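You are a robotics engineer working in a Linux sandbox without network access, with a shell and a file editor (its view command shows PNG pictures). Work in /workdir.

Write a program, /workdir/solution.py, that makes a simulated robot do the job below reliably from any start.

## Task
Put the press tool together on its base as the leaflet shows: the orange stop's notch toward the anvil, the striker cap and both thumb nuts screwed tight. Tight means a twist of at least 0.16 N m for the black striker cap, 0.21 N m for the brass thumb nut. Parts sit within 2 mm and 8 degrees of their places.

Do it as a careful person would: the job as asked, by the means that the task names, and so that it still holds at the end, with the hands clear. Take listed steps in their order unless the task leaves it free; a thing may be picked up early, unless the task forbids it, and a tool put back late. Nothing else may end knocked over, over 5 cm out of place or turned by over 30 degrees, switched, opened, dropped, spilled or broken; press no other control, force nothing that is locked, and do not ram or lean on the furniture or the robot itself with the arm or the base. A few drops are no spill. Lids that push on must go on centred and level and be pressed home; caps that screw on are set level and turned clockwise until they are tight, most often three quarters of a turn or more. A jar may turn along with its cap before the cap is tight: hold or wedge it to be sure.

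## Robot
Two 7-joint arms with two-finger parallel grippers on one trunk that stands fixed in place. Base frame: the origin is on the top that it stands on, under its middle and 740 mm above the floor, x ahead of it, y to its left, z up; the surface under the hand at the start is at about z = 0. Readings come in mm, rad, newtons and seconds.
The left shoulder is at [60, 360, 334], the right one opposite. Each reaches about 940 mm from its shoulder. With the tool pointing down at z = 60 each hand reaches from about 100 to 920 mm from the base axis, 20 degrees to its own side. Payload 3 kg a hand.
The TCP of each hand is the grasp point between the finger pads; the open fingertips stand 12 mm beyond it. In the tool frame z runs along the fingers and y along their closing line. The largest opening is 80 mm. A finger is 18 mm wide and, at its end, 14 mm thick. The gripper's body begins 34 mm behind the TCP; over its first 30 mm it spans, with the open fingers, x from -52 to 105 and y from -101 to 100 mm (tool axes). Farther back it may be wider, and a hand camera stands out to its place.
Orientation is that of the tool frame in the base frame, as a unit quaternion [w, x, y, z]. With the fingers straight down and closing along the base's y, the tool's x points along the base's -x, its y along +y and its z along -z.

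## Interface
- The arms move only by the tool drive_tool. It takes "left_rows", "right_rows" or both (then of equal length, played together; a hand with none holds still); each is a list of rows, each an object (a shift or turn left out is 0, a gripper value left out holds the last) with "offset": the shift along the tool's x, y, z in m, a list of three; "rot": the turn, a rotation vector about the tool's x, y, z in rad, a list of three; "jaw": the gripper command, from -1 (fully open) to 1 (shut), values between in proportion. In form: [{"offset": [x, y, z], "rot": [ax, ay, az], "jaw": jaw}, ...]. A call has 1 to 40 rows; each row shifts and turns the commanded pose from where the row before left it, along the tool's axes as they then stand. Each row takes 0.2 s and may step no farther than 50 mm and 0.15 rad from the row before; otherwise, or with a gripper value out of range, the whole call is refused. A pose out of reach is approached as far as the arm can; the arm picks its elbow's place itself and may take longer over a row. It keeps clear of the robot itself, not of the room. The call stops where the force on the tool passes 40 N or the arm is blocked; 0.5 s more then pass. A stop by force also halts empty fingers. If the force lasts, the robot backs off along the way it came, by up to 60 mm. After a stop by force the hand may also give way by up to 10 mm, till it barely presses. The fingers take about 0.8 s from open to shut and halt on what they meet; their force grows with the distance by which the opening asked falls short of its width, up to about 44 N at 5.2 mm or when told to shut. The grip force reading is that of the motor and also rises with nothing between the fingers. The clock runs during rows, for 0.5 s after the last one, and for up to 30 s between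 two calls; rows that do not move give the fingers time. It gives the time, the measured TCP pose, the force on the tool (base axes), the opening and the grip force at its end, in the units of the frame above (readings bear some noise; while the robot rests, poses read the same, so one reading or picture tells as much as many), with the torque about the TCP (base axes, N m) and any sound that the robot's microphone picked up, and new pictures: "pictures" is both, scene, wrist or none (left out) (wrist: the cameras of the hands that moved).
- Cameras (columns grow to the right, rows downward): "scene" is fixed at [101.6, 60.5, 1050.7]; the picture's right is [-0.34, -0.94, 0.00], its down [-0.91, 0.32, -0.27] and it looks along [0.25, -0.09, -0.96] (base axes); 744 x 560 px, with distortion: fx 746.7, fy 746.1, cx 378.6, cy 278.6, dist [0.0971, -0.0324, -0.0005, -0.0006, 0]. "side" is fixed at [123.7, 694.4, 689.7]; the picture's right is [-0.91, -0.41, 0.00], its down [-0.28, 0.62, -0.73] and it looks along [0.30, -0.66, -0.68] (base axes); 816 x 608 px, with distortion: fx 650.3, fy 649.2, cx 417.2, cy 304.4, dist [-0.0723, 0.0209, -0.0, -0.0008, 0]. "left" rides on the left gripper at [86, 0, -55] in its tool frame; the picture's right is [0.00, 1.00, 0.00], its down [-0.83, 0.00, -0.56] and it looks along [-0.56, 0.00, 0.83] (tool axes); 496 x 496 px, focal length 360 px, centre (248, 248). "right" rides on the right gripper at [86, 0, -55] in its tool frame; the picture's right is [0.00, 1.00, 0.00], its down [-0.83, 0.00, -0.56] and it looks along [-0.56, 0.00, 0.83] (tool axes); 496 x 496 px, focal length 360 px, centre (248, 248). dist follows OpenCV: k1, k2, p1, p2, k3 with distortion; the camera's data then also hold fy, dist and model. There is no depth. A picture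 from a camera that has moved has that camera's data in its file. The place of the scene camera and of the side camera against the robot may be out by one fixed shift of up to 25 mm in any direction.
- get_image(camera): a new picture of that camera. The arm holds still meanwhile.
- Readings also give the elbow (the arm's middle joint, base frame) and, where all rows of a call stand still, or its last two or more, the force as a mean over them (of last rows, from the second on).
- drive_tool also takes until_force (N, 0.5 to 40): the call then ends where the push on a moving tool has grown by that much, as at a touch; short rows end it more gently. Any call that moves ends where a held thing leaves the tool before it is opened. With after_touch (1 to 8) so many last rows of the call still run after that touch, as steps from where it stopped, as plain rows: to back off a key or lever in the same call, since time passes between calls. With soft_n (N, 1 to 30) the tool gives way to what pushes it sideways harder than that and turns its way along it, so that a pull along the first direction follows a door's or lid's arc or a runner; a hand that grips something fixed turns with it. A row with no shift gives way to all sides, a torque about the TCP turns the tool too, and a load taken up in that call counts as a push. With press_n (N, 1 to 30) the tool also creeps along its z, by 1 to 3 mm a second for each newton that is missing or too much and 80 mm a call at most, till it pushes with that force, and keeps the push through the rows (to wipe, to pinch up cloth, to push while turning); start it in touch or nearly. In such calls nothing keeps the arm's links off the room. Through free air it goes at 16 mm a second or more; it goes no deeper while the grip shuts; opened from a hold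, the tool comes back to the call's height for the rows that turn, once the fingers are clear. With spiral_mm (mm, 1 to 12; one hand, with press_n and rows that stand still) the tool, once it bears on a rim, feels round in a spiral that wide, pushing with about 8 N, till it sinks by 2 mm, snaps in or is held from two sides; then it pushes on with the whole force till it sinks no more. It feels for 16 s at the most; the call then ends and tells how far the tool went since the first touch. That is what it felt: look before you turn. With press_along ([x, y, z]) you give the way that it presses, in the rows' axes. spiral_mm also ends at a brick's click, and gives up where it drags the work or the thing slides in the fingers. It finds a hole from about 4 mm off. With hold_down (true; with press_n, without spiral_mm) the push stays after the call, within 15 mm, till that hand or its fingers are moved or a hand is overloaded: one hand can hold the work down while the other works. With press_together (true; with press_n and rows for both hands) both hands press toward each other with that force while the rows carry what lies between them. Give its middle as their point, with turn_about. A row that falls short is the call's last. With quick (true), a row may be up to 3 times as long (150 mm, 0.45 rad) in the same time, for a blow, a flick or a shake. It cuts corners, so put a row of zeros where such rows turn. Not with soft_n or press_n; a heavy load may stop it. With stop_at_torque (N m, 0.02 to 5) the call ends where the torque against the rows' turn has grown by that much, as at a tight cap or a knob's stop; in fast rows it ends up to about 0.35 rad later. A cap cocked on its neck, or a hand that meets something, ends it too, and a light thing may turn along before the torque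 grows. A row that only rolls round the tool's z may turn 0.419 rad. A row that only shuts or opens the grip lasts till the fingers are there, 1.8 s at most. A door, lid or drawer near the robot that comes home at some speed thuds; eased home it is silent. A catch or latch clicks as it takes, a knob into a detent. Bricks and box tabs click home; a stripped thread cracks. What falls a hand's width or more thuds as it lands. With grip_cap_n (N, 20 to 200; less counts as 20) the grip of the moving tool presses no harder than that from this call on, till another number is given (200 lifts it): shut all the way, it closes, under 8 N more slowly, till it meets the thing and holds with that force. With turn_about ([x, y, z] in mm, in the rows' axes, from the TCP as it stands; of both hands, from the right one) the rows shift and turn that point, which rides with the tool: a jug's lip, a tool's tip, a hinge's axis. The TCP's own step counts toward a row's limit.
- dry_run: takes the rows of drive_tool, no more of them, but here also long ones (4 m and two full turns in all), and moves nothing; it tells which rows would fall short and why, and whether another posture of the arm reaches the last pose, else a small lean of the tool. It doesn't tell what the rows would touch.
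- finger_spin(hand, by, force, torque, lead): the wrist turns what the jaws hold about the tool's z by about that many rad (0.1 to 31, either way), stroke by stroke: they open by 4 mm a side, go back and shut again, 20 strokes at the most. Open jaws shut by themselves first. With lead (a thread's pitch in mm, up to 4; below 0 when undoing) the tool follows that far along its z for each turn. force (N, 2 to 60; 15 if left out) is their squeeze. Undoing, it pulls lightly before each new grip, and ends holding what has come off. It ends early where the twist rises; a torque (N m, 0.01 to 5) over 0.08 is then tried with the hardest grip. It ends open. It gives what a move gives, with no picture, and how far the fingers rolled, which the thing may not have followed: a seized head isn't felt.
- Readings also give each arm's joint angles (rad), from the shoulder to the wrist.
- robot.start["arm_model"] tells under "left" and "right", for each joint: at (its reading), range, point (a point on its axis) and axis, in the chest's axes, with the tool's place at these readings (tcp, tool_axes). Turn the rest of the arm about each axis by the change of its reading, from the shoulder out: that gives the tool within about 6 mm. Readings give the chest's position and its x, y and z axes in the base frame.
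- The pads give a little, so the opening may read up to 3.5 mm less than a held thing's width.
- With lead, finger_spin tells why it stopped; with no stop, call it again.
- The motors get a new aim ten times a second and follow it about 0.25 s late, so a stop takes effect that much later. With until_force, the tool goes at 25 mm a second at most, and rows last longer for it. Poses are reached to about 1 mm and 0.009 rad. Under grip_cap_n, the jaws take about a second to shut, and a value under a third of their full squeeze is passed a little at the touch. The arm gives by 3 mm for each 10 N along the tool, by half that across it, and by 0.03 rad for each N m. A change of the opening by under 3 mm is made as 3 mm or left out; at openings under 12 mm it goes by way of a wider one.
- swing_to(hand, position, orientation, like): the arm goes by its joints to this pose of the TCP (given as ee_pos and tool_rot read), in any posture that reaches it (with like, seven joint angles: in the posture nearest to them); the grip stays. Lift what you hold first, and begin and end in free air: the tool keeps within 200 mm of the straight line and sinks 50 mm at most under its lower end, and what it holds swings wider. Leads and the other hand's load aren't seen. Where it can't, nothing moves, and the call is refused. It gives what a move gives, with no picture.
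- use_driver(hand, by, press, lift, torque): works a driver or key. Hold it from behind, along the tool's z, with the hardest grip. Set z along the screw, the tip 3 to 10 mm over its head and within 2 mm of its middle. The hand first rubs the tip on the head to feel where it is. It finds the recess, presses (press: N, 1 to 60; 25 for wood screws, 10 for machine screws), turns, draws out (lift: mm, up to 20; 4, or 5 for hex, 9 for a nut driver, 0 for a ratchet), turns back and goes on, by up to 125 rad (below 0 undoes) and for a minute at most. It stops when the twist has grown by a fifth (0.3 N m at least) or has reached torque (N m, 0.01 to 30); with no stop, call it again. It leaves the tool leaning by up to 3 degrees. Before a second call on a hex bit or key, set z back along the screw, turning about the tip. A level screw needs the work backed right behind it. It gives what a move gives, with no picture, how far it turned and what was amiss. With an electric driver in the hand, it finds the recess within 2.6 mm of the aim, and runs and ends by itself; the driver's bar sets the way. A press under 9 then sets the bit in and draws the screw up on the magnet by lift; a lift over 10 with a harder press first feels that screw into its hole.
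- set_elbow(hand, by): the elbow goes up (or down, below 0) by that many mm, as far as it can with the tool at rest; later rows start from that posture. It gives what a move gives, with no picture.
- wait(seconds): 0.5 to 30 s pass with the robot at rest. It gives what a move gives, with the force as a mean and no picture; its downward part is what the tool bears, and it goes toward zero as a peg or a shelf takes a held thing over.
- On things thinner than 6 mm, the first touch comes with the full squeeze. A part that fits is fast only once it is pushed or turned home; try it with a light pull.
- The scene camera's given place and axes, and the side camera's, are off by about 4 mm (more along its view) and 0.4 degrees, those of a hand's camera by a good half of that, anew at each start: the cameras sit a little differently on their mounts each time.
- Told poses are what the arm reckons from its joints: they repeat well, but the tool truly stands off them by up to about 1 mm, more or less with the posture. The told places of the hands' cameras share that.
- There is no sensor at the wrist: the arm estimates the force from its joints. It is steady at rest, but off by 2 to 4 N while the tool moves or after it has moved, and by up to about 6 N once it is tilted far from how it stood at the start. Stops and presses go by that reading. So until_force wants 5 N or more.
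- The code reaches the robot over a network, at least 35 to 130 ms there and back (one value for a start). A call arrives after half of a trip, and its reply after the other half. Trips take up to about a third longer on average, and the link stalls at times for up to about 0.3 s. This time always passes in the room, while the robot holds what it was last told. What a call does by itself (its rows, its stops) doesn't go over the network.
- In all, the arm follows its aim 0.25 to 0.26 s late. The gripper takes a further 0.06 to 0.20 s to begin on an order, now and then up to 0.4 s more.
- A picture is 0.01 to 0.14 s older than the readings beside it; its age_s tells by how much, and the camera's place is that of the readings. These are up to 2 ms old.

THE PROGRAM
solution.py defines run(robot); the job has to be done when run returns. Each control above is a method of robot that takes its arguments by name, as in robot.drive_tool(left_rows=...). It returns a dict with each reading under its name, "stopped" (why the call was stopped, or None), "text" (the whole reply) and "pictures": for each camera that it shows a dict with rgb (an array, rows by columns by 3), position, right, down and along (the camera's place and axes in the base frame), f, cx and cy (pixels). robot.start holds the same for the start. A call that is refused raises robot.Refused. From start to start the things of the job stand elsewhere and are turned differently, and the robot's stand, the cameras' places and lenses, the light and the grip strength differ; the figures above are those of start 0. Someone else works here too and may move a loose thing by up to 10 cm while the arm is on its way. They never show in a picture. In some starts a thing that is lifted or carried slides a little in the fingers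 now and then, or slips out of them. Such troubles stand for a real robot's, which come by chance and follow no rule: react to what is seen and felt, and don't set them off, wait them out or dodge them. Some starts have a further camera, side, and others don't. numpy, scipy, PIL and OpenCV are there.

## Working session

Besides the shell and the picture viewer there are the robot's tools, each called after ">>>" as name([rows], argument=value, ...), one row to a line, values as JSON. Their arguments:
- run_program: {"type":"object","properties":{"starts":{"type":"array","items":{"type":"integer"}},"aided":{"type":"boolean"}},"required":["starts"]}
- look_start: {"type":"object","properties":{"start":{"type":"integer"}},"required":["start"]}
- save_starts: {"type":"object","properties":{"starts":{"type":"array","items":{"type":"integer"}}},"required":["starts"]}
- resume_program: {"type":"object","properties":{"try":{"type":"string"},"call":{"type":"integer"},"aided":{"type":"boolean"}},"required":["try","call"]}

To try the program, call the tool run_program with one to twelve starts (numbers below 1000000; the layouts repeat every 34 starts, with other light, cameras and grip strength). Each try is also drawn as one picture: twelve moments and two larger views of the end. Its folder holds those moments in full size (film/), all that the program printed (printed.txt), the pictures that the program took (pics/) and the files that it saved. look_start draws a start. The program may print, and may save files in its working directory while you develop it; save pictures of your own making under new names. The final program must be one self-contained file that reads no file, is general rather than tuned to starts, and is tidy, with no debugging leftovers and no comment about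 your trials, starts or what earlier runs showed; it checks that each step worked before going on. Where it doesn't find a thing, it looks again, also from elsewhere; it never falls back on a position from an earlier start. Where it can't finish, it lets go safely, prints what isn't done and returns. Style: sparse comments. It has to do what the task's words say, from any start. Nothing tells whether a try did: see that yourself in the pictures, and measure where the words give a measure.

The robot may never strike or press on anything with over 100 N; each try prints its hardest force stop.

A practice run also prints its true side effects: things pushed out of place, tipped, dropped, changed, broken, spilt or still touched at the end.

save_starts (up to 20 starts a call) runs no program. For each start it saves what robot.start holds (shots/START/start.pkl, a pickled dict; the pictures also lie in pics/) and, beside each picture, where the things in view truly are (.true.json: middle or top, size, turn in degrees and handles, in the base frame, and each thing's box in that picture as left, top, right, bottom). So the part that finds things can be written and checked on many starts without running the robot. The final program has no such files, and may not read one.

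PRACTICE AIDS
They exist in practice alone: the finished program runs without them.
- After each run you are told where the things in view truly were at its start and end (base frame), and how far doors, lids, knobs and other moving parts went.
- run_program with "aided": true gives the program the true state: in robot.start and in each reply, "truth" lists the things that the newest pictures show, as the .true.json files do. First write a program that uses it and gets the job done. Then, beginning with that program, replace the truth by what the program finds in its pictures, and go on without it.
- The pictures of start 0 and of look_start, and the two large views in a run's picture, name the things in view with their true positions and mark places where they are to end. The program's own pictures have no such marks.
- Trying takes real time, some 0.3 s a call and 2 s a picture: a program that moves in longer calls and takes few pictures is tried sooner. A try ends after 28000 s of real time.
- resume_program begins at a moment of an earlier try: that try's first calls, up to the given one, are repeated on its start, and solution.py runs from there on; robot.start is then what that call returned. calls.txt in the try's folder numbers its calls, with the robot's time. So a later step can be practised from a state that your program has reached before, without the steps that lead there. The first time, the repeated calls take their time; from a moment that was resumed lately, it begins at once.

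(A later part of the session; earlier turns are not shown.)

```bash
cd /workdir; cat src/70_job.py
```

```text
# ---------------------------------------------------------------- the job

THREAD_LEAD = 1.5 / (2 * np.pi)


class Job:
    """Brings the parts to their seats one by one, looking before and after each move."""

    def __init__(self, rig):
        self.rig, self.room = rig, rig.room
        self.seats = leaflet_seats()
        self.setbacks = collections.Counter()
        self.trail = []

    # ---- knowing where things are

    @property
    def base(self):
        return self.room.of("base")[0]

    def seated(self):
        return [seat.part for seat in self.seats if seat.part]

    def loose(self, *kinds):
        return [t for t in self.room.things if t.kind in kinds and t not in self.seated()]

    def unaccounted(self):
        wanted = collections.Counter(kind for group in STOCK[1:] for kind in group)
        wanted.subtract(t.kind for t in self.room.things + [hand.load for hand in self.rig.hands] if t)
        return +wanted

    def view(self, picture, thing):
        """A picture in which all else near the thing only hides it."""
        near = [t for t in self.room.things if t is not thing and t.kind != "clutter" and t.distance(thing.middle) < 220]
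        return picture.without(*near)

    def gone(self, pictures):
        """The loose things that the pictures fail to show where they were."""
        things = self.loose("block", *GRIPS)
        shares = [tint_shares(t.kind, t.pose, [self.view(p, t) for p in pictures if p.inside(p.project(t.middle))]) for t in things]
        return [t for t, (tinted, _, views) in zip(things, shares) if views > 0.6 and tinted < 0.2]

    def forget(self, *things):
        self.room.things = [t for t in self.room.things if t not in things]

    def look_over(self, pictures):
        self.forget(*self.gone(pictures))
        inventory(self.room, pictures, self.unaccounted())

    def take_stock(self):
        pictures = survey(self.rig)
        inventory(self.room, pictures, self.unaccounted() + collections.Counter(leaflet=2))
        for leaflet in self.room.of("leaflet"):
            leaflet.doubt = 12.0
            self.room.things.append(leaflet_stand(leaflet))
        self.room.things += clutter(self.room, pictures)
        for shift in (110, -110):
            if set(self.unaccounted()) - {"rack"}:
                self.search(sweep(self.rig, shift))
        if not self.room.of("base"):
            raise Trouble("the base was not found")
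        self.base.doubt = 1.0
        for plate in self.loose("plate", "stripper"):
            self.inspect(plate)

    def inspect(self, plate):
        """Looks at a plate from two sides, as one view hardly tells how high and how level it lies."""
        pictures = [self.view(p, plate) for turn in (1.0, -1.0) for p in self.rig.look_at(plate.middle, 290, plate.pose.yaw + turn * np.pi / 2)]
        seen = pictures and plate_sighting(plate.kind, plate.pose, pictures, 8.0)
        if seen and seen.score > 0.35:
            plate.pose, plate.doubt = seen.pose, 2.0

    def search(self, pictures):
        """Looks for what is missing, also where only clutter was made out."""
        boxes = self.room.of("clutter")
        self.forget(*boxes)
        self.look_over(pictures)
        self.room.things += [box for box in boxes if all(box.distance(t.middle) > 0 for t in self.loose(*GRIPS))]

    def find_near(self, spot):
        """Looks for what is missing round the spot where it was last."""
        for distance, bearing in ((330, None), (400, 2.1), (400, -2.1)):
            self.search(self.rig.look_at(spot * (1, 1, 0), distance, bearing))
            if not set(self.unaccounted()) - {"rack"}:
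                break

    def find_base(self, picture):
        """Refits the base, and with it all that is seated; False if it isn't where it was."""
        seen = Sighting("base", self.base.pose, [self.view(picture, self.base)], 5.0, on_table(self.base.shape, 3.0))
        if seen.fit.share > 0.45:
            self.move_base(seen.pose)
        return seen.fit.share > 0.45

    def move_base(self, pose):
        for part in self.seated():
            part.pose = pose @ self.base.pose.inverse() @ part.pose
        self.base.pose, self.base.doubt = pose, 1.0

    def relocate_base(self):
        mine = [self.base] + self.seated()
        for bearing in (None, 2.1, -2.1):
            pictures = [p.without(*(t for t in self.room.things if t not in mine))
                        for p in self.rig.look_at(self.base.pose.pos, 420, bearing)]
            tries = []
            for guess in candidates("base", pictures, self.base.pose.pos[:2] - 130, self.base.pose.pos[:2] + 130, 3):
                for pose in (guess, guess @ flat_pose(0, 0, 0, np.pi)):
                    stack = [Thing(seat.kind, pose @ seat.pose) for seat in self.seats if seat.part]
                    tries += [Sighting("base", pose, [p.without(*stack)], 12.0) for p in pictures]
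            best = max(tries, key=lambda t: t.score, default=None)
            if best and best.score > 0.4:
                return self.move_base(best.pose)
        raise Trouble("the base was not found again")

    def find_part(self, picture, part, closely=False):
        """Refits a loose part; False if it isn't there."""
        pictures = [self.view(picture, part)]
        if closely:
            free = freedoms(2 * np.eye(3), 0.03 * np.eye(3)) if part.pose.tilt > 0.02 else None
            seen = Sighting(part.kind, part.pose, pictures, 2.5, free)
        elif part.kind in ("plate", "stripper"):
            seen = plate_sighting(part.kind, part.pose, pictures, 8.0)
        else:
            seen = Sighting(part.kind, part.pose, pictures, 4.0 if part.kind == "dowel" else 7.0)
        if seen.score > 0.25:
            part.pose, part.doubt = seen.pose, 1.0
        return seen.score > 0.25

    def find_load(self, hand, picture):
        self.check_hold(hand)
        seen = held_sighting(hand.load, picture)
        if seen.fit.share > 0.45:
            hand.load.pose = picture.tool.inverse() @ seen.pose
        return seen.fit.share > 0.45

    def height_over_seat(self, pictures, seat, expected):
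        """How far over its seat the part is seen, trying the expected height first; None if it isn't seen."""
        pictures = [self.view(p, seat.part) for p in pictures]
        home = self.base.pose @ seat.pose
        free = freedoms(np.diag([0.7, 0.7, 2.0]), [] if seat.part.shape.round else 0.02 * np.eye(3))
        tries = [Sighting(seat.kind, home.moved(middle * UP), pictures, spread, free, [UP])
                 for middle, spread in ((expected, 2.0), (seat.depth / 2, seat.depth / 2 + 3))]
        best = tries[1] if tries[1].fit.share > tries[0].fit.share + 0.1 else tries[0]
        return (best.pose.pos - home.pos)[2] if best.fit.share > 0.35 and best.tinted > 0.3 else None

    # ---- picking and setting down

    def holder(self):
        return next((hand for hand in self.rig.hands if hand.load), None)

    def check_hold(self, hand):
        if not hand.holds(hand.load.grip.width):
            raise Trouble(f"the {hand.load.kind} is not in the fingers")

    def best_pick(self, part, grips, onward, first=False):
        """The cheapest leg and grip for a part after which `onward(hand, load)` finds a leg too."""
        best, limit = None, np.inf
        options = [(grip.cost + 2.5 * self.setbacks[hand, grip], hand, grip) for grip in grips for hand in self.rig.hands]
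        for cost, hand, grip in sorted(options, key=lambda o: o[0] + np.linalg.norm(o[1].arm.shoulder - part.pose.pos) / 1e4):
            pick = cost + 2.5 < limit and plan_pick(self.rig, hand, part, grip, limit - cost - 1)
            later = pick and onward(hand, Load(part.kind, grip.tool.inverse(), grip))
            if later and cost + pick.cost + later.cost < limit:
                best, limit = (pick, grip, later), 0 if first else cost + pick.cost + later.cost
        return best

    def direct_pick(self, part, seat):
        return self.best_pick(part, GRIPS[part.kind], lambda hand, load: plan_place(self.rig, hand, load, self.base, seat, [part]))

    def rest_leg(self, hand, load, skip=()):
        """A leg to a free spot from which the part can go on to its seat."""
        seat = next(seat for seat in self.seats if seat.kind == load.kind and not seat.part)
        spare = None
        for spot in itertools.islice(free_spots(self.room, load.shape.radius, self.base.pose.pos, skip), 8):
            leg = plan_rest(self.rig, hand, load, spot, skip)
            if leg:
                spare, things = spare or leg, self.room.things
                self.forget(*skip)
                onward = self.direct_pick(Thing(load.kind, leg.part), seat)
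                self.room.things = things
                if onward:
                    return leg
        return spare

    def pick(self, part, leg, grip, later):
        """Takes a part up, unless a look shows that the plan no longer fits."""
        hand, planned = leg.hand, part.pose
        self.setbacks[hand, grip] += 1
        hand.set_jaws(leg.gap)
        self.rig.go(hand, leg.q, [later.q])
        picture = hand.picture()
        there = self.find_part(picture, part)
        shifted = [] if self.setbacks[part.kind, "shifted"] > 1 else self.gone([picture])
        if there and not shifted and np.all(np.less(planned.apart(part.pose), (7, 0.1))):
            poses = [part.pose @ planned.inverse() @ pose for pose in leg.poses]
            hand.must_move(*poses[:-1])
            stopped = hand.move(poses[-1], until_force=12)
            there = self.find_part(hand.picture(), part, closely=True)
            if there and not stopped:
                self.grasp(hand, part, grip, part.pose @ planned.inverse() @ leg.part)
            hand.move(*poses[-2::-1])
            if stopped:
                raise Trouble(f"the fingers did not get round the {part.kind}: {stopped}")
        self.setbacks[hand, grip] -= 1
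        if hand.load:
            self.check_hold(hand)
        elif shifted or not there:
            self.setbacks[part.kind, "shifted"] += 1
            self.forget(part, *shifted)
            self.find_near(part.pose.pos)

    def grasp(self, hand, part, grip, pose):
        hand.settle(pose @ grip.tool)
        held = grip.tool.inverse()
        off = hand.pose.inverse()(pose.pos) - held.pos
        hand.set_jaws(0)
        hand.load = Load(part.kind, held.moved(off * (1, 0, 1)), grip)
        self.forget(part)
        self.trail = [pose.pos]

    def release(self, hand, gap):
        part = Thing(hand.load.kind, hand.pose @ hand.load.pose, 1.0)
        hand.set_jaws(gap)
        hand.load = None
        self.room.things.append(part)
        return part

    def put_down(self, hand):
        leg = self.rest_leg(hand, hand.load)
        if not leg:
            raise Trouble(f"there is no place to put the {hand.load.kind} down")
        self.rig.go(hand, leg.q)
        self.trail.append(leg.part.pos)
        hand.must_move(*leg.poses[:-1])
        self.check_hold(hand)
        hand.move(leg.poses[-1], leg.poses[-1].moved(-(2 + 25 * abs(hand.load.grip.askew)) * UP), until_force=7)
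        self.release(hand, leg.gap).pose = leg.part
        hand.move(*leg.poses[-2::-1])

    def set_aside(self, part):
        """Moves a part to a free spot; False if no hand can take it."""
        grips = GRIPS[part.kind] + (ASKEW_GRIPS if part.kind == "plate" and part.pose.tilt > 0.1 else [])
        plan = self.best_pick(part, grips, lambda hand, load: self.rest_leg(hand, load, [part]), first=True)
        if plan:
            self.pick(part, *plan)
            if self.holder():
                self.put_down(self.holder())
        return bool(plan)

    def fetch(self, seat):
        """Takes up a part for the seat, or does what brings that nearer."""
        parts = sorted(self.loose(seat.kind), key=lambda t: np.linalg.norm(t.pose.pos - self.base.pose(seat.pose.pos)))
        if not parts:
            return self.find_lost(seat.kind)
        for part in parts:
            ring = part.pose(0.7 * part.shape.solids[0].outline(6.0)[0] + part.shape.height * UP)
            above = np.concatenate([ring + height * UP for height in (4, 12, 20)])
            cover = [t for t in self.loose("plate", "stripper") if t is not part and t.distance(above).min() < -t.doubt]
            if cover and self.set_aside(cover[0]):
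                return
            plan = self.direct_pick(part, seat)
            if plan:
                return self.pick(part, *plan)
        neighbours = [t for t in self.loose(*GRIPS) if t not in parts and t.distance(parts[0].middle) < 110]
        if not any(map(self.set_aside, parts + sorted(neighbours, key=lambda t: t.distance(parts[0].middle)))):
            self.forget(*parts)
            self.find_near(parts[0].pose.pos)
            raise Trouble(f"no hand can take the {seat.kind}")

    def find_lost(self, kind):
        for spot in self.trail:
            if not self.loose(kind):
                self.search(self.rig.look_at(spot * (1, 1, 0), 400))
        for shift in (0, 110):
            if not self.loose(kind):
                self.search(sweep(self.rig, shift))
        if not self.loose(kind):
            raise Hopeless(f"the {kind} was not found")

    # ---- assembling

    def deliver(self, hand, seat):
        """Brings the held part over its seat and lets it in."""
        load, planned = hand.load, self.base.pose
        leg = self.setbacks[load] < 2 and load.kind == seat.kind and not load.grip.askew and plan_place(self.rig, hand, load.as_planned(), self.base, seat)
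        if not leg:
            return self.put_down(hand)
        self.setbacks[load] += 1
        self.trail.append(leg.part.pos)
        drop = (leg.poses[-1] @ load.as_planned().pose).pos[2] - leg.part.pos[2]
        self.setbacks[hand, load.grip] += 1
        self.rig.go(hand, leg.q)
        self.setbacks[hand, load.grip] -= 1
        picture = hand.picture()
        self.find_load(hand, picture)
        if not self.find_base(picture.without(Thing(load.kind, picture.tool @ load.pose))):
            return self.relocate_base()
        tool = self.base.pose @ planned.inverse() @ leg.part @ load.pose.inverse()
        hover, mouth = (tool.moved((seat.depth + height) * UP) for height in (HOVER, 4))
        hand.must_move(hover, mouth)
        aimed = load.pose
        self.find_load(hand, hand.picture())
        if np.any(np.greater(aimed.apart(load.pose), (2.5, 0.06))):
            hand.must_move(hover)
            raise Trouble(f"the {load.kind} slid in the fingers")
        hand.settle(mouth, aimed.pos)
        self.check_hold(hand)
        if not self.insert(hand, tool.moved(drop * UP), to_touch=seat.torque or drop < 0.5):
            hand.move(Pose(hand.aim.pos * (1, 1, 0) + hover.pos[2] * UP, hand.aim.rot))
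            raise Trouble(f"the {seat.kind} did not go in")
        self.check_hold(hand)
        seat.part = self.release(hand, leg.gap)
        rest = drop if seat.torque else 0.0
        seat.part.pose = (self.base.pose @ seat.pose).moved(rest * UP)
        hand.move(hand.aim.moved(8 * UP), hover)
        self.confirm(hand, seat, rest)

    def insert(self, hand, goal, to_touch):
        """Lowers the load to a tool pose, feeling round for the hole if it catches on the way."""
        for attempt in range(4):
            left = hand.pose.pos[2] - goal.pos[2]
            hand.shift(-(left + 2.0 * to_touch) * UP, until_force=10)
            self.check_hold(hand)
            if hand.pose.pos[2] - goal.pos[2] < 2.5:
                return True
            before = hand.pose.pos[2]
            hand.drive([{}] * 3, press_n=12, spiral_mm=3, press_along=(-hand.pose.rot[2]).tolist())
            if hand.pose.pos[2] - goal.pos[2] < 2.5:
                return True
            if before - hand.pose.pos[2] < 1.5:
                break
        return False

    def confirm(self, hand, seat, rest):
        picture = hand.picture()
        self.find_base(picture)
        height = self.height_over_seat([picture], seat, rest)

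    def tighten(self, seat):
        """Turns a cap or nut clockwise, stroke by stroke, until it bears more than the twist asked for."""
        leg, sweep = plan_turn(self.rig, seat.part)
        hand, planned, width = leg.hand, self.base.pose, GRIPS[seat.kind][0].width
        hand.set_jaws(leg.gap)
        self.rig.go(hand, leg.q)
        if not self.find_base(hand.picture()):
            return self.relocate_base()
        hover, tool, _ = (self.base.pose @ planned.inverse() @ pose for pose in leg.poses)
        hand.must_move(hover, tool.moved(18 * UP))
        hand.must_move(tool, until_force=12)
        hand.settle(tool)
        rise, tight = (seat.part.pose.pos - self.base.pose(seat.pose.pos))[2], False
        for _ in range(int(60 / sweep)):
            hand.set_jaws(0)
            if not hand.holds(width):
                break
            start, feed = hand.aim, min(rise, THREAD_LEAD * sweep)
            met = hand.turn(sweep, feed, stop_at_torque=0.25)
            rise -= feed
            tight = met and self.bears(hand, start, seat.torque + 0.15, leg.gap)
            hand.set_jaws(leg.gap)
            if tight:
                break
            hand.turn_back(start.moved(-feed * UP))
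        hand.shift((hover.pos - tool.pos)[2] * UP)
        seat.part.pose = (self.base.pose @ seat.pose).moved(rise * UP)
        picture = hand.picture()
        self.find_base(picture)
        height = self.height_over_seat([picture], seat, 0.0)
        seat.tight = tight
        if not tight:
            raise Trouble(f"the {seat.kind} did not come tight")

    def bears(self, hand, start, torque, gap):
        """Whether the part, gripped anew and turned on by small steps, comes to bear this twist."""
        hand.set_jaws(gap)
        hand.turn_back(Pose(hand.aim.pos, start.rot))
        hand.turn(0.06, 0)
        idle = hand.read("torque")[2]
        hand.set_jaws(0)
        for _ in range(14):
            hand.turn(0.04, 0)
            if hand.read("torque")[2] - idle > torque:
                return True
        return False

    def recover(self):
        """Gets the hands out of a step that went wrong, and looks for what slipped from them."""
        self.rig.call("wait", seconds=1.0)
        for hand in self.rig.hands:
            lost = hand.load and not hand.holds(hand.load.grip.width)
            if lost:
                self.trail.insert(0, hand.pose.pos)
                hand.load = None
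            if hand.pose.pos[2] < 150:
                hand.shift(45 * UP, until_force=20)
            if lost:
                hand.set_jaws(OPEN)
                for bearing in (0, 2.1, -2.1):
                    self.rig.look_at(self.trail[0] * (1, 1, 0), 380, bearing)

    def fill(self, seat):
        for _ in range(16):
            try:
                if seat.part and (seat.tight or not seat.torque):
                    return
                if seat.part:
                    self.tighten(seat)
                elif self.holder():
                    self.deliver(self.holder(), seat)
                else:
                    self.fetch(seat)
            except Trouble as trouble:
                print(f"{trouble}; trying again")
                self.recover()
        raise Hopeless(f"the {seat.kind} could not be put in its place")

    def finish(self):
        """Leaves both hands empty and clear of the work."""
        for hand in self.rig.hands:
            try:
                if hand.load:
                    self.put_down(hand)
                if hand.pose.pos[2] < 400:
                    any(self.rig.swing(hand, q) for q in PARKED)
            except Trouble as trouble:
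                print(trouble)


def run(robot):
    job = Job(Rig(robot))
    try:
        job.take_stock()
        for seat in job.seats:
            job.fill(seat)
    except (Trouble, Hopeless) as reason:
        print(f"Giving up: {reason}")
    job.finish()
    undone = [seat.kind for seat in job.seats if not seat.part or seat.torque and not seat.tight]
    print("Not done: " + ", ".join(undone) if undone else "The press tool is together.")
```

```bash
cd /workdir; cat src/50_find.py src/60_carry.py
```

```text
# ---------------------------------------------------------------- finding things

def ramp(values, zero, one):
    return np.clip((values - zero) / (one - zero), 0, 1)


# Tints rate a colour from 0 to 1; r, b and light are log ratios, all 0 for the table's green.
def green(r, b, light):
    return ramp(np.hypot(r, b), 0.085, 0.045) * ramp(light, -1.1, -0.8)


def steel(r, b, light):
    return ramp(r + b, 0.08, 0.15) * ramp(np.hypot(r - 0.12, b - 0.11), 0.2, 0.12) * ramp(light, -0.75, -0.5)


def brass(r, b, light):
    return ramp(-b - 1.3 * r + 0.5 * np.maximum(light, 0), 0.0, 0.15) * ramp(-b, 0.08, 0.2) * ramp(r, 0.58, 0.46)


def orange(r, b, light):
    return ramp(r + 0.5 * np.maximum(light, 0), 0.45, 0.55) * ramp(b / np.maximum(r, 0.1), -0.45, -0.7)


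def red(r, b, light):
    return ramp(r, 0.5, 0.8) * ramp(b / np.maximum(r, 0.1), -0.5, -0.3)


def blue(r, b, light):
    return ramp(b - r, 0.15, 0.35)


def black(r, b, light):
    dark = np.maximum(ramp(light, -0.7, -0.95), ramp(light, -0.2, -0.45) * ramp(b, 0.06, 0.1))
    return dark * ramp(np.hypot(r - 0.05, b - 0.1), 0.3, 0.2)


def wood(r, b, light):
    return ramp(np.hypot(r - 0.35, b + 0.19), 0.22, 0.13)


def paper(r, b, light):
    return (1 - green(r, b, light)) * ramp(light, -0.8, -0.5)


class Look:
    """How a kind of thing shows from above: its tint, the part that bears it and the height of that."""

    def __init__(self, tint, level, face=None, foot=0.0):
        self.tint, self.level, self.face, self.foot = tint, level, face, foot

    def unlike_surroundings(self, *colour):
        return np.maximum(self.tint(*colour), 0.4 * (1 - green(*colour)))


LOOKS = {
    "leaflet": Look(paper, 0, Shape([Solid(210, 55, 0, -1, 0, y=55)])),
    "base": Look(steel, 24, Shape([Solid(85, 52, 6, 22, 24)])),
    "plate": Look(red, 13, foot=8), "stripper": Look(steel, 8, foot=14), "stop": Look(orange, 11),
    "rack": Look(wood, 7), "block": Look(wood, 19), "anvil": Look(brass, 15), "nut": Look(brass, 13),
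    "cap": Look(black, 15), "collar": Look(black, 18), "spring": Look(blue, 22),
    "punch": Look(steel, 67, Shape([drum(9.9, 66, 67)])), "dowel": Look(steel, 34, Shape([drum(3.9, 33, 34)])),
}


class Patch:
    """A level rectangle of square cells on which pictures are laid; rows run along y."""

    def __init__(self, low, high, step):
        self.low, self.step = np.array(low[:2], float), step
        self.size = tuple(int(n) + 1 for n in (np.array(high[:2]) - self.low) / step)
        self.x, self.y = (self.low[i] + step * np.arange(self.size[i]) for i in (0, 1))

    def lay(self, picture, image, z):
        scale = image.shape[1] / picture.size[0]
        lens = np.diag([picture.focal * scale] * 2 + [1.0])
        lens[:2, 2] = (picture.centre + 0.5) * scale - 0.5
        cells = np.c_[self.step * np.eye(3)[:, :2], np.r_[self.low, z] - picture.place.pos]
        return cv2.warpPerspective(image.astype(np.float32), lens @ picture.place.rot.T @ cells, self.size,
                                   flags=cv2.INTER_LINEAR | cv2.WARP_INVERSE_MAP)

    def fuse(self, pictures, tints, z):
        """Whether any picture shows each cell, and the means of tints over those that do."""
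        sums = np.zeros((1 + len(tints),) + self.size[::-1], np.float32)
        for picture in pictures:
            rows, columns = np.nonzero(self.lay(picture, picture.open, z) > 0.9)
            away = (self.x[columns] - picture.place.pos[0]) ** 2 + (self.y[rows] - picture.place.pos[1]) ** 2
            share = (1e5 / (away + picture.place.pos[2] ** 2)) ** 2
            colour = self.lay(picture, picture.colours, z)[rows, columns].T
            sums[:, rows, columns] += [share] + [share * tint(*colour) for tint in tints]
        seen = sums[0] > 0.01
        return seen, *(seen * sums[1:] / np.maximum(sums[0], 0.01))


def candidates(kind, pictures, low, high, count):
    """Poses within a rectangle where the kind's tint fills its outline and ends there, best first."""
    look = LOOKS[kind]
    face = look.face or SHAPES[kind]
    step = max(face.radius / (25 if kind == "rack" else 14), min(face.radius / 4, 3.0))
    margin = face.radius + 5 * step
    patch = Patch(np.subtract(low, margin), np.add(high, margin), step)
    _, like, unlike = patch.fuse(pictures, [look.tint, look.unlike_surroundings], look.foot + look.level)
    line = np.arange(-int(margin / step), int(margin / step) + 1) * step
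    cells = np.dstack(np.meshgrid(line, line) + (np.full((len(line),) * 2, look.level - 0.5),))
    yaws = [0.0] if face.round else -np.pi / 2 + np.arange(-5, 6) * 0.07 if kind == "leaflet" else np.arange(0, np.pi, 0.105)
    size = [fft.next_fast_len(n, real=True) for n in like.shape]
    spectra = fft.rfft2(np.float32([like, -unlike]), size)
    scores = []
    for yaw in yaws:
        away = face.distance(cells @ rot_z(yaw))[::-1, ::-1]
        kernels = np.float32([mask / mask.sum() for mask in (away < 0, (away > step) & (away < 3.5 * step))])
        score = fft.irfft2((spectra * fft.rfft2(kernels, size)).sum(0), size)
        scores.append(np.roll(score, -(len(line) // 2), (0, 1))[:like.shape[0], :like.shape[1]])
    best, which = np.max(scores, 0), np.argmax(scores, 0)
    best *= (patch.x > low[0]) & (patch.x < high[0]) & (patch.y[:, None] > low[1]) & (patch.y[:, None] < high[1])
    found, least = [], max(0.08, 0.25 * best.max())
    while len(found) < count and best.max() > least:
        row, column = np.unravel_index(best.argmax(), best.shape)
        found.append(flat_pose(patch.x[column], patch.y[row], look.foot, yaws[which[row, column]]))
        best[np.hypot(patch.x - patch.x[column], patch.y[:, None] - patch.y[row]) < max(0.8 * face.radius, 24)] = 0
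    return found


def tint_shares(kind, pose, pictures):
    """How much of the kind's tint lies within its outline, how little of it looks like bare table
    round it, and how many whole views of it that rests on."""
    look, shape = LOOKS[kind], SHAPES[kind]
    face = look.face if look.face and kind != "leaflet" else shape
    inverse, size = pose.inverse(), np.hypot(face.radius, face.height / 2) + 8
    within, around, views = [[]], [[]], 0.0
    for picture in pictures:
        eye = picture.place.pos
        points = pose(np.mean([s.centre for s in face.solids], 0)) + grid(size, size / 16, picture.place.rot.T[:2])
        shown = picture.shows(points + 0.3 * size * unit(eye - points))
        if shown.any():
            inner, close, near = (face.hides(inverse(2 * points - eye), inverse(eye), grow) for grow in (-0.4, 2, 8))
            colour = sample(picture.colours, picture.project(points))
            within.append(look.tint(*colour[inner & shown].T))
            around.append(look.unlike_surroundings(*colour[near & ~close & shown].T))
            views += (inner & shown).sum() / max(inner.sum(), 1)
    return *(values.sum() / max(len(values), 1) for values in map(np.concatenate, (within, around))), views


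class Sighting(Thing):
    """A thing fitted to pictures from a guess of its pose, with a score from 0 to 1.

    The guess is first slid by up to `spread` along the given axes, level ones if there are none.
    """

    def __init__(self, kind, guess, pictures, spread=8.0, free=None, axes=np.eye(3)[:2], pivot=None):
        shape = SHAPES[kind]
        views = sorted(((len(p.edges_of(shape, guess)[0]) / np.linalg.norm(p.place.pos - guess.pos) ** 2, p)
                        for p in pictures), key=lambda view: -view[0])
        pictures = [p for worth, p in views[:3] if worth >= 0.1 * views[0][0]]
        fine = max(pictures[0].mm_per_pixel(guess(shape.height * UP)), 0.2)
        guess = slide(shape, guess, pictures, grid(spread, max(1.5 * fine, spread / 12 * (len(axes) > 1)), axes))
        reaches = (5, 3, 2.5) if shape.round else (np.clip(spread / fine, 8, 16), 8, 5, 3, 2.5)
        self.fit = Fit(shape, guess, pictures, on_table(shape) if free is None else free, reaches, pivot)
        super().__init__(kind, self.fit.pose, 1.0 + 1.5 * fine)
        self.cover = self.fit.count / max(len(shape.edges(self.pose.inverse()(pictures[0].place.pos))[0]), 1)
        self.tinted, self.crowded, _ = tint_shares(kind, self.pose, pictures)
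        self.score = self.fit.share * ramp(self.tinted - 0.7 * self.crowded, 0, 0.5) * ramp(self.cover, 0, 0.6)


def plate_sighting(kind, guess, pictures, spread):
    """The best fit of a plate that lies level on the rack or the table, or else aslant with an edge on the table."""
    slab = SHAPES[kind].solids[0]
    top, foot = guess(slab.z1 * UP), slab.outline(8.0)[0]
    sight = min((p.place.pos - top for p in pictures), key=np.linalg.norm)

    def laid(rot, z):
        pose = Pose(top - rot @ (slab.z1 * UP), rot)
        return pose.moved((z - pose(foot)[:, 2].min()) * sight / sight[2])

    tries = [Sighting(kind, laid(rot_z(guess.yaw), z), pictures, spread) for z in (RACK_TOP, 0)]
    for roll, pitch in itertools.product((-0.3, 0, 0.3), (-0.13, 0, 0.13)) if max(t.score for t in tries) < 0.8 else ():
        start = laid(rot_z(guess.yaw) @ rot_y(pitch) @ rot_x(roll), 0 if roll or pitch else 6)
        slant = Sighting(kind, start, pictures, spread, freedoms(15 * np.eye(3), 0.3 * np.eye(3)))
        lowest = slant.pose(foot)[:, 2].min()
        slant.pose = slant.pose.moved(max(-lowest, 0) * sight / sight[2])
        slant.score *= (0.9 if kind == "plate" else 0.8) * (0.8 + 0.2 * ramp(abs(lowest), 8, 3))
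        tries.append(slant)
    return max(tries, key=lambda t: t.score)


def held_sighting(load, picture):
    """The best fit of a part in the fingers, which can only have slid or pivoted between the pads."""
    across, closing, along = picture.tool.rot.T
    pivot = load.pose.inverse().pos

    def fitted(guess, give):
        return Sighting(load.kind, guess, [picture], 0.0, freedoms([give * across, 4 * along], [0.05 * closing]), pivot=pivot)

    seen = fitted(picture.tool @ load.pose, 0.7)
    if seen.fit.share < (0.85 if load.shape.radius > 50 else 0.45):
        shifts = grid(11, 0.5, [across * (1 if load.shape.round else 3), along])
        guesses = (slide(load.shape, picture.tool @ Pose(rot=rot_y(turn)) @ load.pose, [picture], shifts)
                   for turn in np.arange(-5, 6) * 0.14)
        moved = max((fitted(guess, 2.0) for guess in guesses), key=lambda t: t.fit.share * ramp(t.tinted, 0, 0.5))
        if moved.fit.share > seen.fit.share + 0.15:
            return moved
    return seen


def best_sighting(kind, guess, pictures):
    """The best fit near a guess, over the ways in which the kind may lie there."""
    if kind == "leaflet":
        return Sighting(kind, guess @ Pose(rot=rot_x(LEAFLET_LEAN)), pictures, 35.0)
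    if kind in ("plate", "stripper"):
        return plate_sighting(kind, guess, pictures, 10.0)
    turns = (0, np.pi) if kind in ("base", "stop", "block") else (0,)
    tries = [Sighting(kind, guess @ flat_pose(0, 0, 0, turn), pictures) for turn in turns]
    if kind == "stop" and max(t.score for t in tries) < 0.6:
        tries += [Sighting(kind, guess @ flat_pose(0, 0, 0, turn + off), pictures, 20.0)
                  for turn in turns for off in (-0.25, 0, 0.25)]
    return max(tries, key=lambda t: t.score)


def dowels_in(block, pictures):
    tries = [Sighting("dowel", block.pose @ flat_pose(x, 0, 6), pictures, 3.0) for x in BLOCK_HOLES]
    return sorted((t for t in tries if t.tinted > 0.3), key=lambda t: -t.tinted)


STOCK = (("leaflet", "leaflet"), ("base",), ("plate",), ("stripper",), ("block",), ("rack",), ("stop",),
         ("anvil", "nut", "nut"), ("cap", "collar", "collar"), ("spring", "spring"), ("punch",), ("dowel", "dowel"))


def inventory(room, pictures, wanted):
    """Adds wanted things to the room, large ones first so that they explain what lies behind them."""
    floor = np.concatenate([p.floor[p.open][:, :2] for p in pictures] + [np.zeros((0, 2))])
    low = np.maximum(floor.min(0, initial=1e3), (-50, room.right_wall))
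    high = np.minimum(floor.max(0, initial=-1e3), (room.back_wall, 720))
    pictures = [p.without(*room.things) for p in pictures if (low < high).all()]
    for group in STOCK if pictures else ():
        count = sum(wanted[kind] for kind in set(group))
        seen = [best_sighting(kind, pose, pictures) for kind in set(group) - {"dowel"} if wanted[kind]
                for pose in candidates(kind, pictures, low, high, count + 1)]
        seen = sorted((s for s in seen if s.score > 0.35), key=lambda s: -s.score)
        if "dowel" in group and count:
            seen = [dowel for block in room.of("block") for dowel in dowels_in(block, pictures)]
        found = []
        for thing in seen:
            if wanted[thing.kind] and all(np.linalg.norm(thing.middle - t.middle) > 20 for t in found):
                wanted[thing.kind] -= 1
                found.append(thing)
        room.things += found
        pictures = [p.without(*found) for p in pictures]


def leaflet_stand(leaflet):
    steps = [Solid(210, 100 - y / 2, 0, 0, (y - 4) * np.tan(LEAFLET_LEAN), y=100 + y / 2) for y in (35, 70, 105, 135)]
    return fixture(steps, flat_pose(*leaflet.pose.pos, leaflet.pose.yaw), 6.0)


def clutter(room, pictures):
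    """Boxes round whatever else covers the table."""
    patch = Patch((120, room.right_wall + 25), (room.back_wall - 40, 720), 4.0)
    seen, bare = patch.fuse([p.without(*room.things) for p in pictures], [green], 15.0)
    covered = cv2.morphologyEx(np.uint8(seen & (bare < 0.15)), cv2.MORPH_OPEN, np.ones((6, 6)))
    boxes = map(cv2.minAreaRect, cv2.findContours(covered, cv2.RETR_EXTERNAL, cv2.CHAIN_APPROX_SIMPLE)[0])
    return [Thing("clutter", flat_pose(*(patch.low + patch.step * vec(*middle)), 0, np.radians(angle)), 4.0,
                  Shape([Solid(*(patch.step * vec(*size) / 2), 0, 0, 45)])) for middle, size, angle in boxes]


def table_reach(pictures, axis, known):
    """How far beyond what is known the green top reaches, toward the back (axis 0) or the right (axis 1)."""
    patch = Patch(*(((known - 30, -1100), (900, 700)) if axis == 0 else ((0, known - 500), (680, known + 30))), 5.0)
    seen, value = patch.fuse(pictures, [green], 0.0)
    share = value.sum(axis) / np.maximum(seen.sum(axis), 25)
    places, share = (patch.x, share) if axis == 0 else (patch.y[::-1], share[::-1])
    ends = np.flatnonzero(share < (0.12, 0.3)[axis])
    return places[max(ends[0] - 1, 0)] if len(ends) else places[-1]


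def sweep(rig, shift=0.0):
    """Pictures of the whole top from the hand cameras."""
    left, right = rig.hands
    count = int((400 - rig.room.right_wall) / 290)
    pictures = []
    for k, y in enumerate(np.linspace(rig.room.right_wall + 190, 310, count + 1) + shift):
        for x, bearing in ((170, np.pi), (490, 0))[::1 - 2 * (k % 2)]:
            pictures += rig.look_at(vec(x, y, 0), 440, bearing + shift / 200, [left if y > 60 else right])
    return pictures


def survey(rig):
    """Finds where the top ends, keeping high above whatever may stand on it; returns its pictures."""
    room, right = rig.room, rig.hands[1]
    room.right_wall = min(room.right_wall, right.pose.pos[1] - 110)
    for hand in rig.hands:
        hand.picture(rig.robot.start["pictures"][hand.name])
        hand.shift(max(370 - hand.pose.pos[2], 0) * UP, gap=OPEN)
    room.things = [fixture([Solid(200, 1500, 0, 0, 290)], flat_pose(640, 0), 0),
                   fixture([Solid(500, 1500, 0, 0, 130)], flat_pose(300, 0), 0)]
    pictures = []
    for _ in range(4):
        known = room.right_wall
        pictures += rig.look_at(vec(380, known + 30, 0), 440, -np.pi / 2, [right])
        room.right_wall = min(known, table_reach(pictures, 1, known))
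        if room.right_wall > known - 170:
            break
    pictures += sweep(rig)
    room.back_wall = max(room.back_wall, table_reach(pictures, 0, room.back_wall))
    room.things = []
    return pictures


# ---------------------------------------------------------------- grips and seats

class Grip:
    """A way to hold a part: the tool's pose in the part's frame, the fingertips reaching down to `floor`."""

    def __init__(self, width, floor, lean=0.0, yaw=0.0, along=0.0, cost=0.0, askew=0.0):
        height = floor + 12 * np.cos(lean) + 9 * abs(np.sin(lean))
        back = 4.0 * (lean > 0.8)
        self.tool = Pose(rot=rot_x(askew)) @ flat_pose(along, 0, height, yaw) @ Pose((back, 0, 0), TOOL_DOWN @ rot_y(lean))
        self.width, self.askew = width, askew
        self.cost = cost + (1.0 + 1.5 * abs(lean) if lean else 0) + 6 * abs(askew)


def leaning(width, floor, **how):
    """A grip at each lean that keeps the hand off the table."""
    grips = [Grip(width, floor, lean, **how) for lean in (0.0, 0.35, -0.3, 0.6, -0.45, 0.85, -0.56, 0.95, -0.7, 1.1)]
    return [grip for grip in grips if (grip.tool(HAND_BODY[:, :3])[:, 2] - HAND_BODY[:, 3]).min() > 2.5]


LEANS = (0.0, 0.35, -0.3)
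GRIPS = {
    "anvil": leaning(30, 12),
    "dowel": leaning(8, 18),
    "stop": [grip for yaw in (np.pi / 2, -np.pi / 2) for grip in leaning(72, 2, yaw=yaw)]
    + [grip for yaw in (0, np.pi) for along in (24, -24) for grip in leaning(22, 2, yaw=yaw, along=along, cost=1.0)],
    "collar": leaning(26, 14),
    "stripper": [grip for along in (-2, 25, -25, 46, -46, 66, -66) for grip in leaning(36, 1, along=along, cost=abs(along) / 20)],
    "spring": leaning(26, 20),
    "plate": [grip for along in (0, 25, -25, 46, -46) for grip in leaning(46, 2, along=along, cost=abs(along) / 15)]
    + [grip for k in range(6) for grip in leaning(27.6, 15, yaw=k * np.pi / 6, cost=4.0)[:6]],
    "punch": leaning(20, 57),
    "cap": leaning(38, 5),
    "nut": leaning(32, 6),
}
# A plate that lies aslant leaves no room under its low side for a finger square to it.
ASKEW_GRIPS = [Grip(48, 1, lean, 0, along, abs(along) / 15, askew) for lean in LEANS[:3]
               for along in (0, 20, -20, 35, -35) for askew in (0.15, -0.15, 0.3, -0.3)]


def equivalents(kind, pose):
    """The poses in which a part looks the same as in this one."""
    count = 24 if SHAPES[kind].round else 1 if kind == "stop" else 2
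    return [pose @ flat_pose(0, 0, 0, 2 * np.pi * k / count) for k in range(count)]


class Load(Thing):
    """A part in the fingers; its pose is in the tool's frame."""

    def __init__(self, kind, pose, grip):
        super().__init__(kind, pose)
        self.grip = grip

    def as_planned(self):
        """The load as its grip would have it, unless it lies well off that."""
        planned = self.grip.tool.inverse()
        return Load(self.kind, planned, self.grip) if np.all(np.less(planned.apart(self.pose), (2.5, 0.05))) else self


class Seat:
    """Where a part belongs, in the base's frame.

    Its foot first meets the work at height `entry`; the fingers may let go `drops` above the seat.
    """

    def __init__(self, kind, x, y, z, entry, drops=(0,), torque=None):
        self.kind, self.pose, self.depth = kind, flat_pose(x, y, z), entry - z
        self.drops, self.torque = drops, torque
        self.part, self.tight = None, False


def leaflet_seats():
    sides = (-1, 1)
    return [
        Seat("anvil", 0, 0, 14, BASE_TOP, (0, 2)),
        *(Seat("dowel", s * DOWEL_X, DOWEL_Y, 14, BASE_TOP) for s in sides),
        Seat("stop", 0, DOWEL_Y - 2, BASE_TOP, 48, (0, 2)),
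        *(Seat("collar", s * POST_X, 0, BASE_TOP, POST_TOP, (41, 47)) for s in sides),
        Seat("stripper", 0, 0, 50, POST_TOP, (0, 10, 22, 34)),
        *(Seat("spring", s * POST_X, 0, 58, POST_TOP, (2, 8, 16)) for s in sides),
        Seat("plate", 0, 0, 90, POST_TOP),
        Seat("punch", 0, 0, 51.5, 110, (0, 4)),
        Seat("cap", 0, 0, 105, 119, (4,), 0.16),
        *(Seat("nut", s * POST_X, 0, 104, POST_TOP, (8.8,), 0.21) for s in sides),
    ]


HOVER = 18.0


def ways_in(tool, kind):
    """Extra costs and poses by which to come down to a tool pose."""
    yield 0.0, [tool.moved(25 * UP - 35 * tool.rot[:, 2]), tool.moved(25 * UP), tool]
    yield 1.0, [tool.moved(28 * UP), tool]
    if kind != "dowel":
        yield 2.0, [tool.moved(5 * UP - 45 * tool.rot[:, 2]), tool.moved(5 * UP), tool]


def plan_pick(rig, hand, part, grip, limit=np.inf):
    options = [Leg(extra + cost, poses, min(grip.width + spare, OPEN), pose)
               for spare, extra in ((22, 0.0), (9, 1.0)) for pose in equivalents(part.kind, part.pose)
               for cost, poses in ways_in(pose @ grip.tool, part.kind)]
    return best_leg(rig.planner(hand, skip=[part]), hand, options, limit)


def plan_place(rig, hand, load, base, seat, skip=()):
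    """The leg that brings a load down to its seat; a plate first stops aside, where it doesn't hide the base."""
    planner, gap, options = rig.planner(hand, skip), min(load.grip.width + 8, OPEN), []
    for drop, pose in itertools.product(seat.drops, equivalents(seat.kind, base.pose @ seat.pose)):
        tool, cost = pose @ load.pose.inverse(), 0.1 * (drop - seat.drops[0])
        poses = [tool.moved((seat.depth + HOVER) * UP), tool.moved(drop * UP)]
        sides = (1, -1) if seat.kind in ("stripper", "plate") else ()
        for aside in (poses[0].moved(105 * s * pose.rot[:, 1]) for s in sides):
            if planner.hand_gap(aside.pos[None], aside.rot[None], hand_balls(gap, load)) > 8:
                options.append(Leg(cost, [aside] + poses, gap, pose))
        options.append(Leg(cost + 2.0 * bool(sides), poses, gap, pose))
    return best_leg(planner, hand, options)


def plan_rest(rig, hand, load, spot, skip=()):
    """The leg that sets a load down upright on a spot of the table."""
    held = Pose(load.pose.pos, load.pose.rot @ rot_x(load.grip.askew / 2))
    options = [Leg(cost, poses, min(load.grip.width + 14, OPEN), pose)
               for pose in (flat_pose(*spot, 0, k * np.pi / 6) for k in range(12))
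               for cost, poses in ways_in(pose.moved(25 * abs(load.grip.askew) * UP) @ held.inverse(), load.kind)]
    return best_leg(rig.planner(hand, skip), hand, options)


def free_spots(room, radius, near, skip=()):
    """Spots of bare table with room for a part and the fingers, roomy ones near a place first."""
    spots = np.array([(x, y, 5.0) for x in range(200, 500, 25) for y in np.arange(room.right_wall + 130, 480, 25)])
    things = [t for t in room.things if t not in skip] + [arm_mount((60, y), 80.0) for y in (360, -360)]
    space = np.min([t.distance(spots) for t in things], axis=0) - radius
    merit = np.where(space > 22, np.minimum(space, 90) - 0.15 * np.linalg.norm(spots - near, axis=1), -np.inf)
    while merit.max() > -np.inf:
        spot = spots[merit.argmax()]
        merit[np.linalg.norm(spots - spot, axis=1) < 70] = -np.inf
        yield spot[:2]


def plan_turn(rig, part):
    """The leg that brings a hand down round a screwed part and turns it by one stroke, and that stroke."""
    upright, *leant = GRIPS[part.kind][:3]
    best, limit = None, np.inf
    for extra, grips, sweep in ((0, [upright], 2.4), (1.5, [upright], 1.2), (4, leant, 1.2), (6, [upright] + leant, 0.6)):
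        options = [Leg(extra + cost, [tool.moved(height * UP), tool, pose @ flat_pose(0, 0, 0, -sweep) @ grip.tool], grip.width + 8)
                   for grip in grips for pose in equivalents(part.kind, part.pose) for tool in [pose @ grip.tool]
                   for cost, height in ((0.0, 45), (1.0, 22))]
        for hand in rig.hands if extra + 1 < limit else ():
            leg = best_leg(rig.planner(hand, [part]), hand, options, limit)
            if leg:
                best, limit = (leg, sweep), leg.cost
    if not best:
        raise Trouble(f"no hand can turn the {part.kind}")
    return best
```

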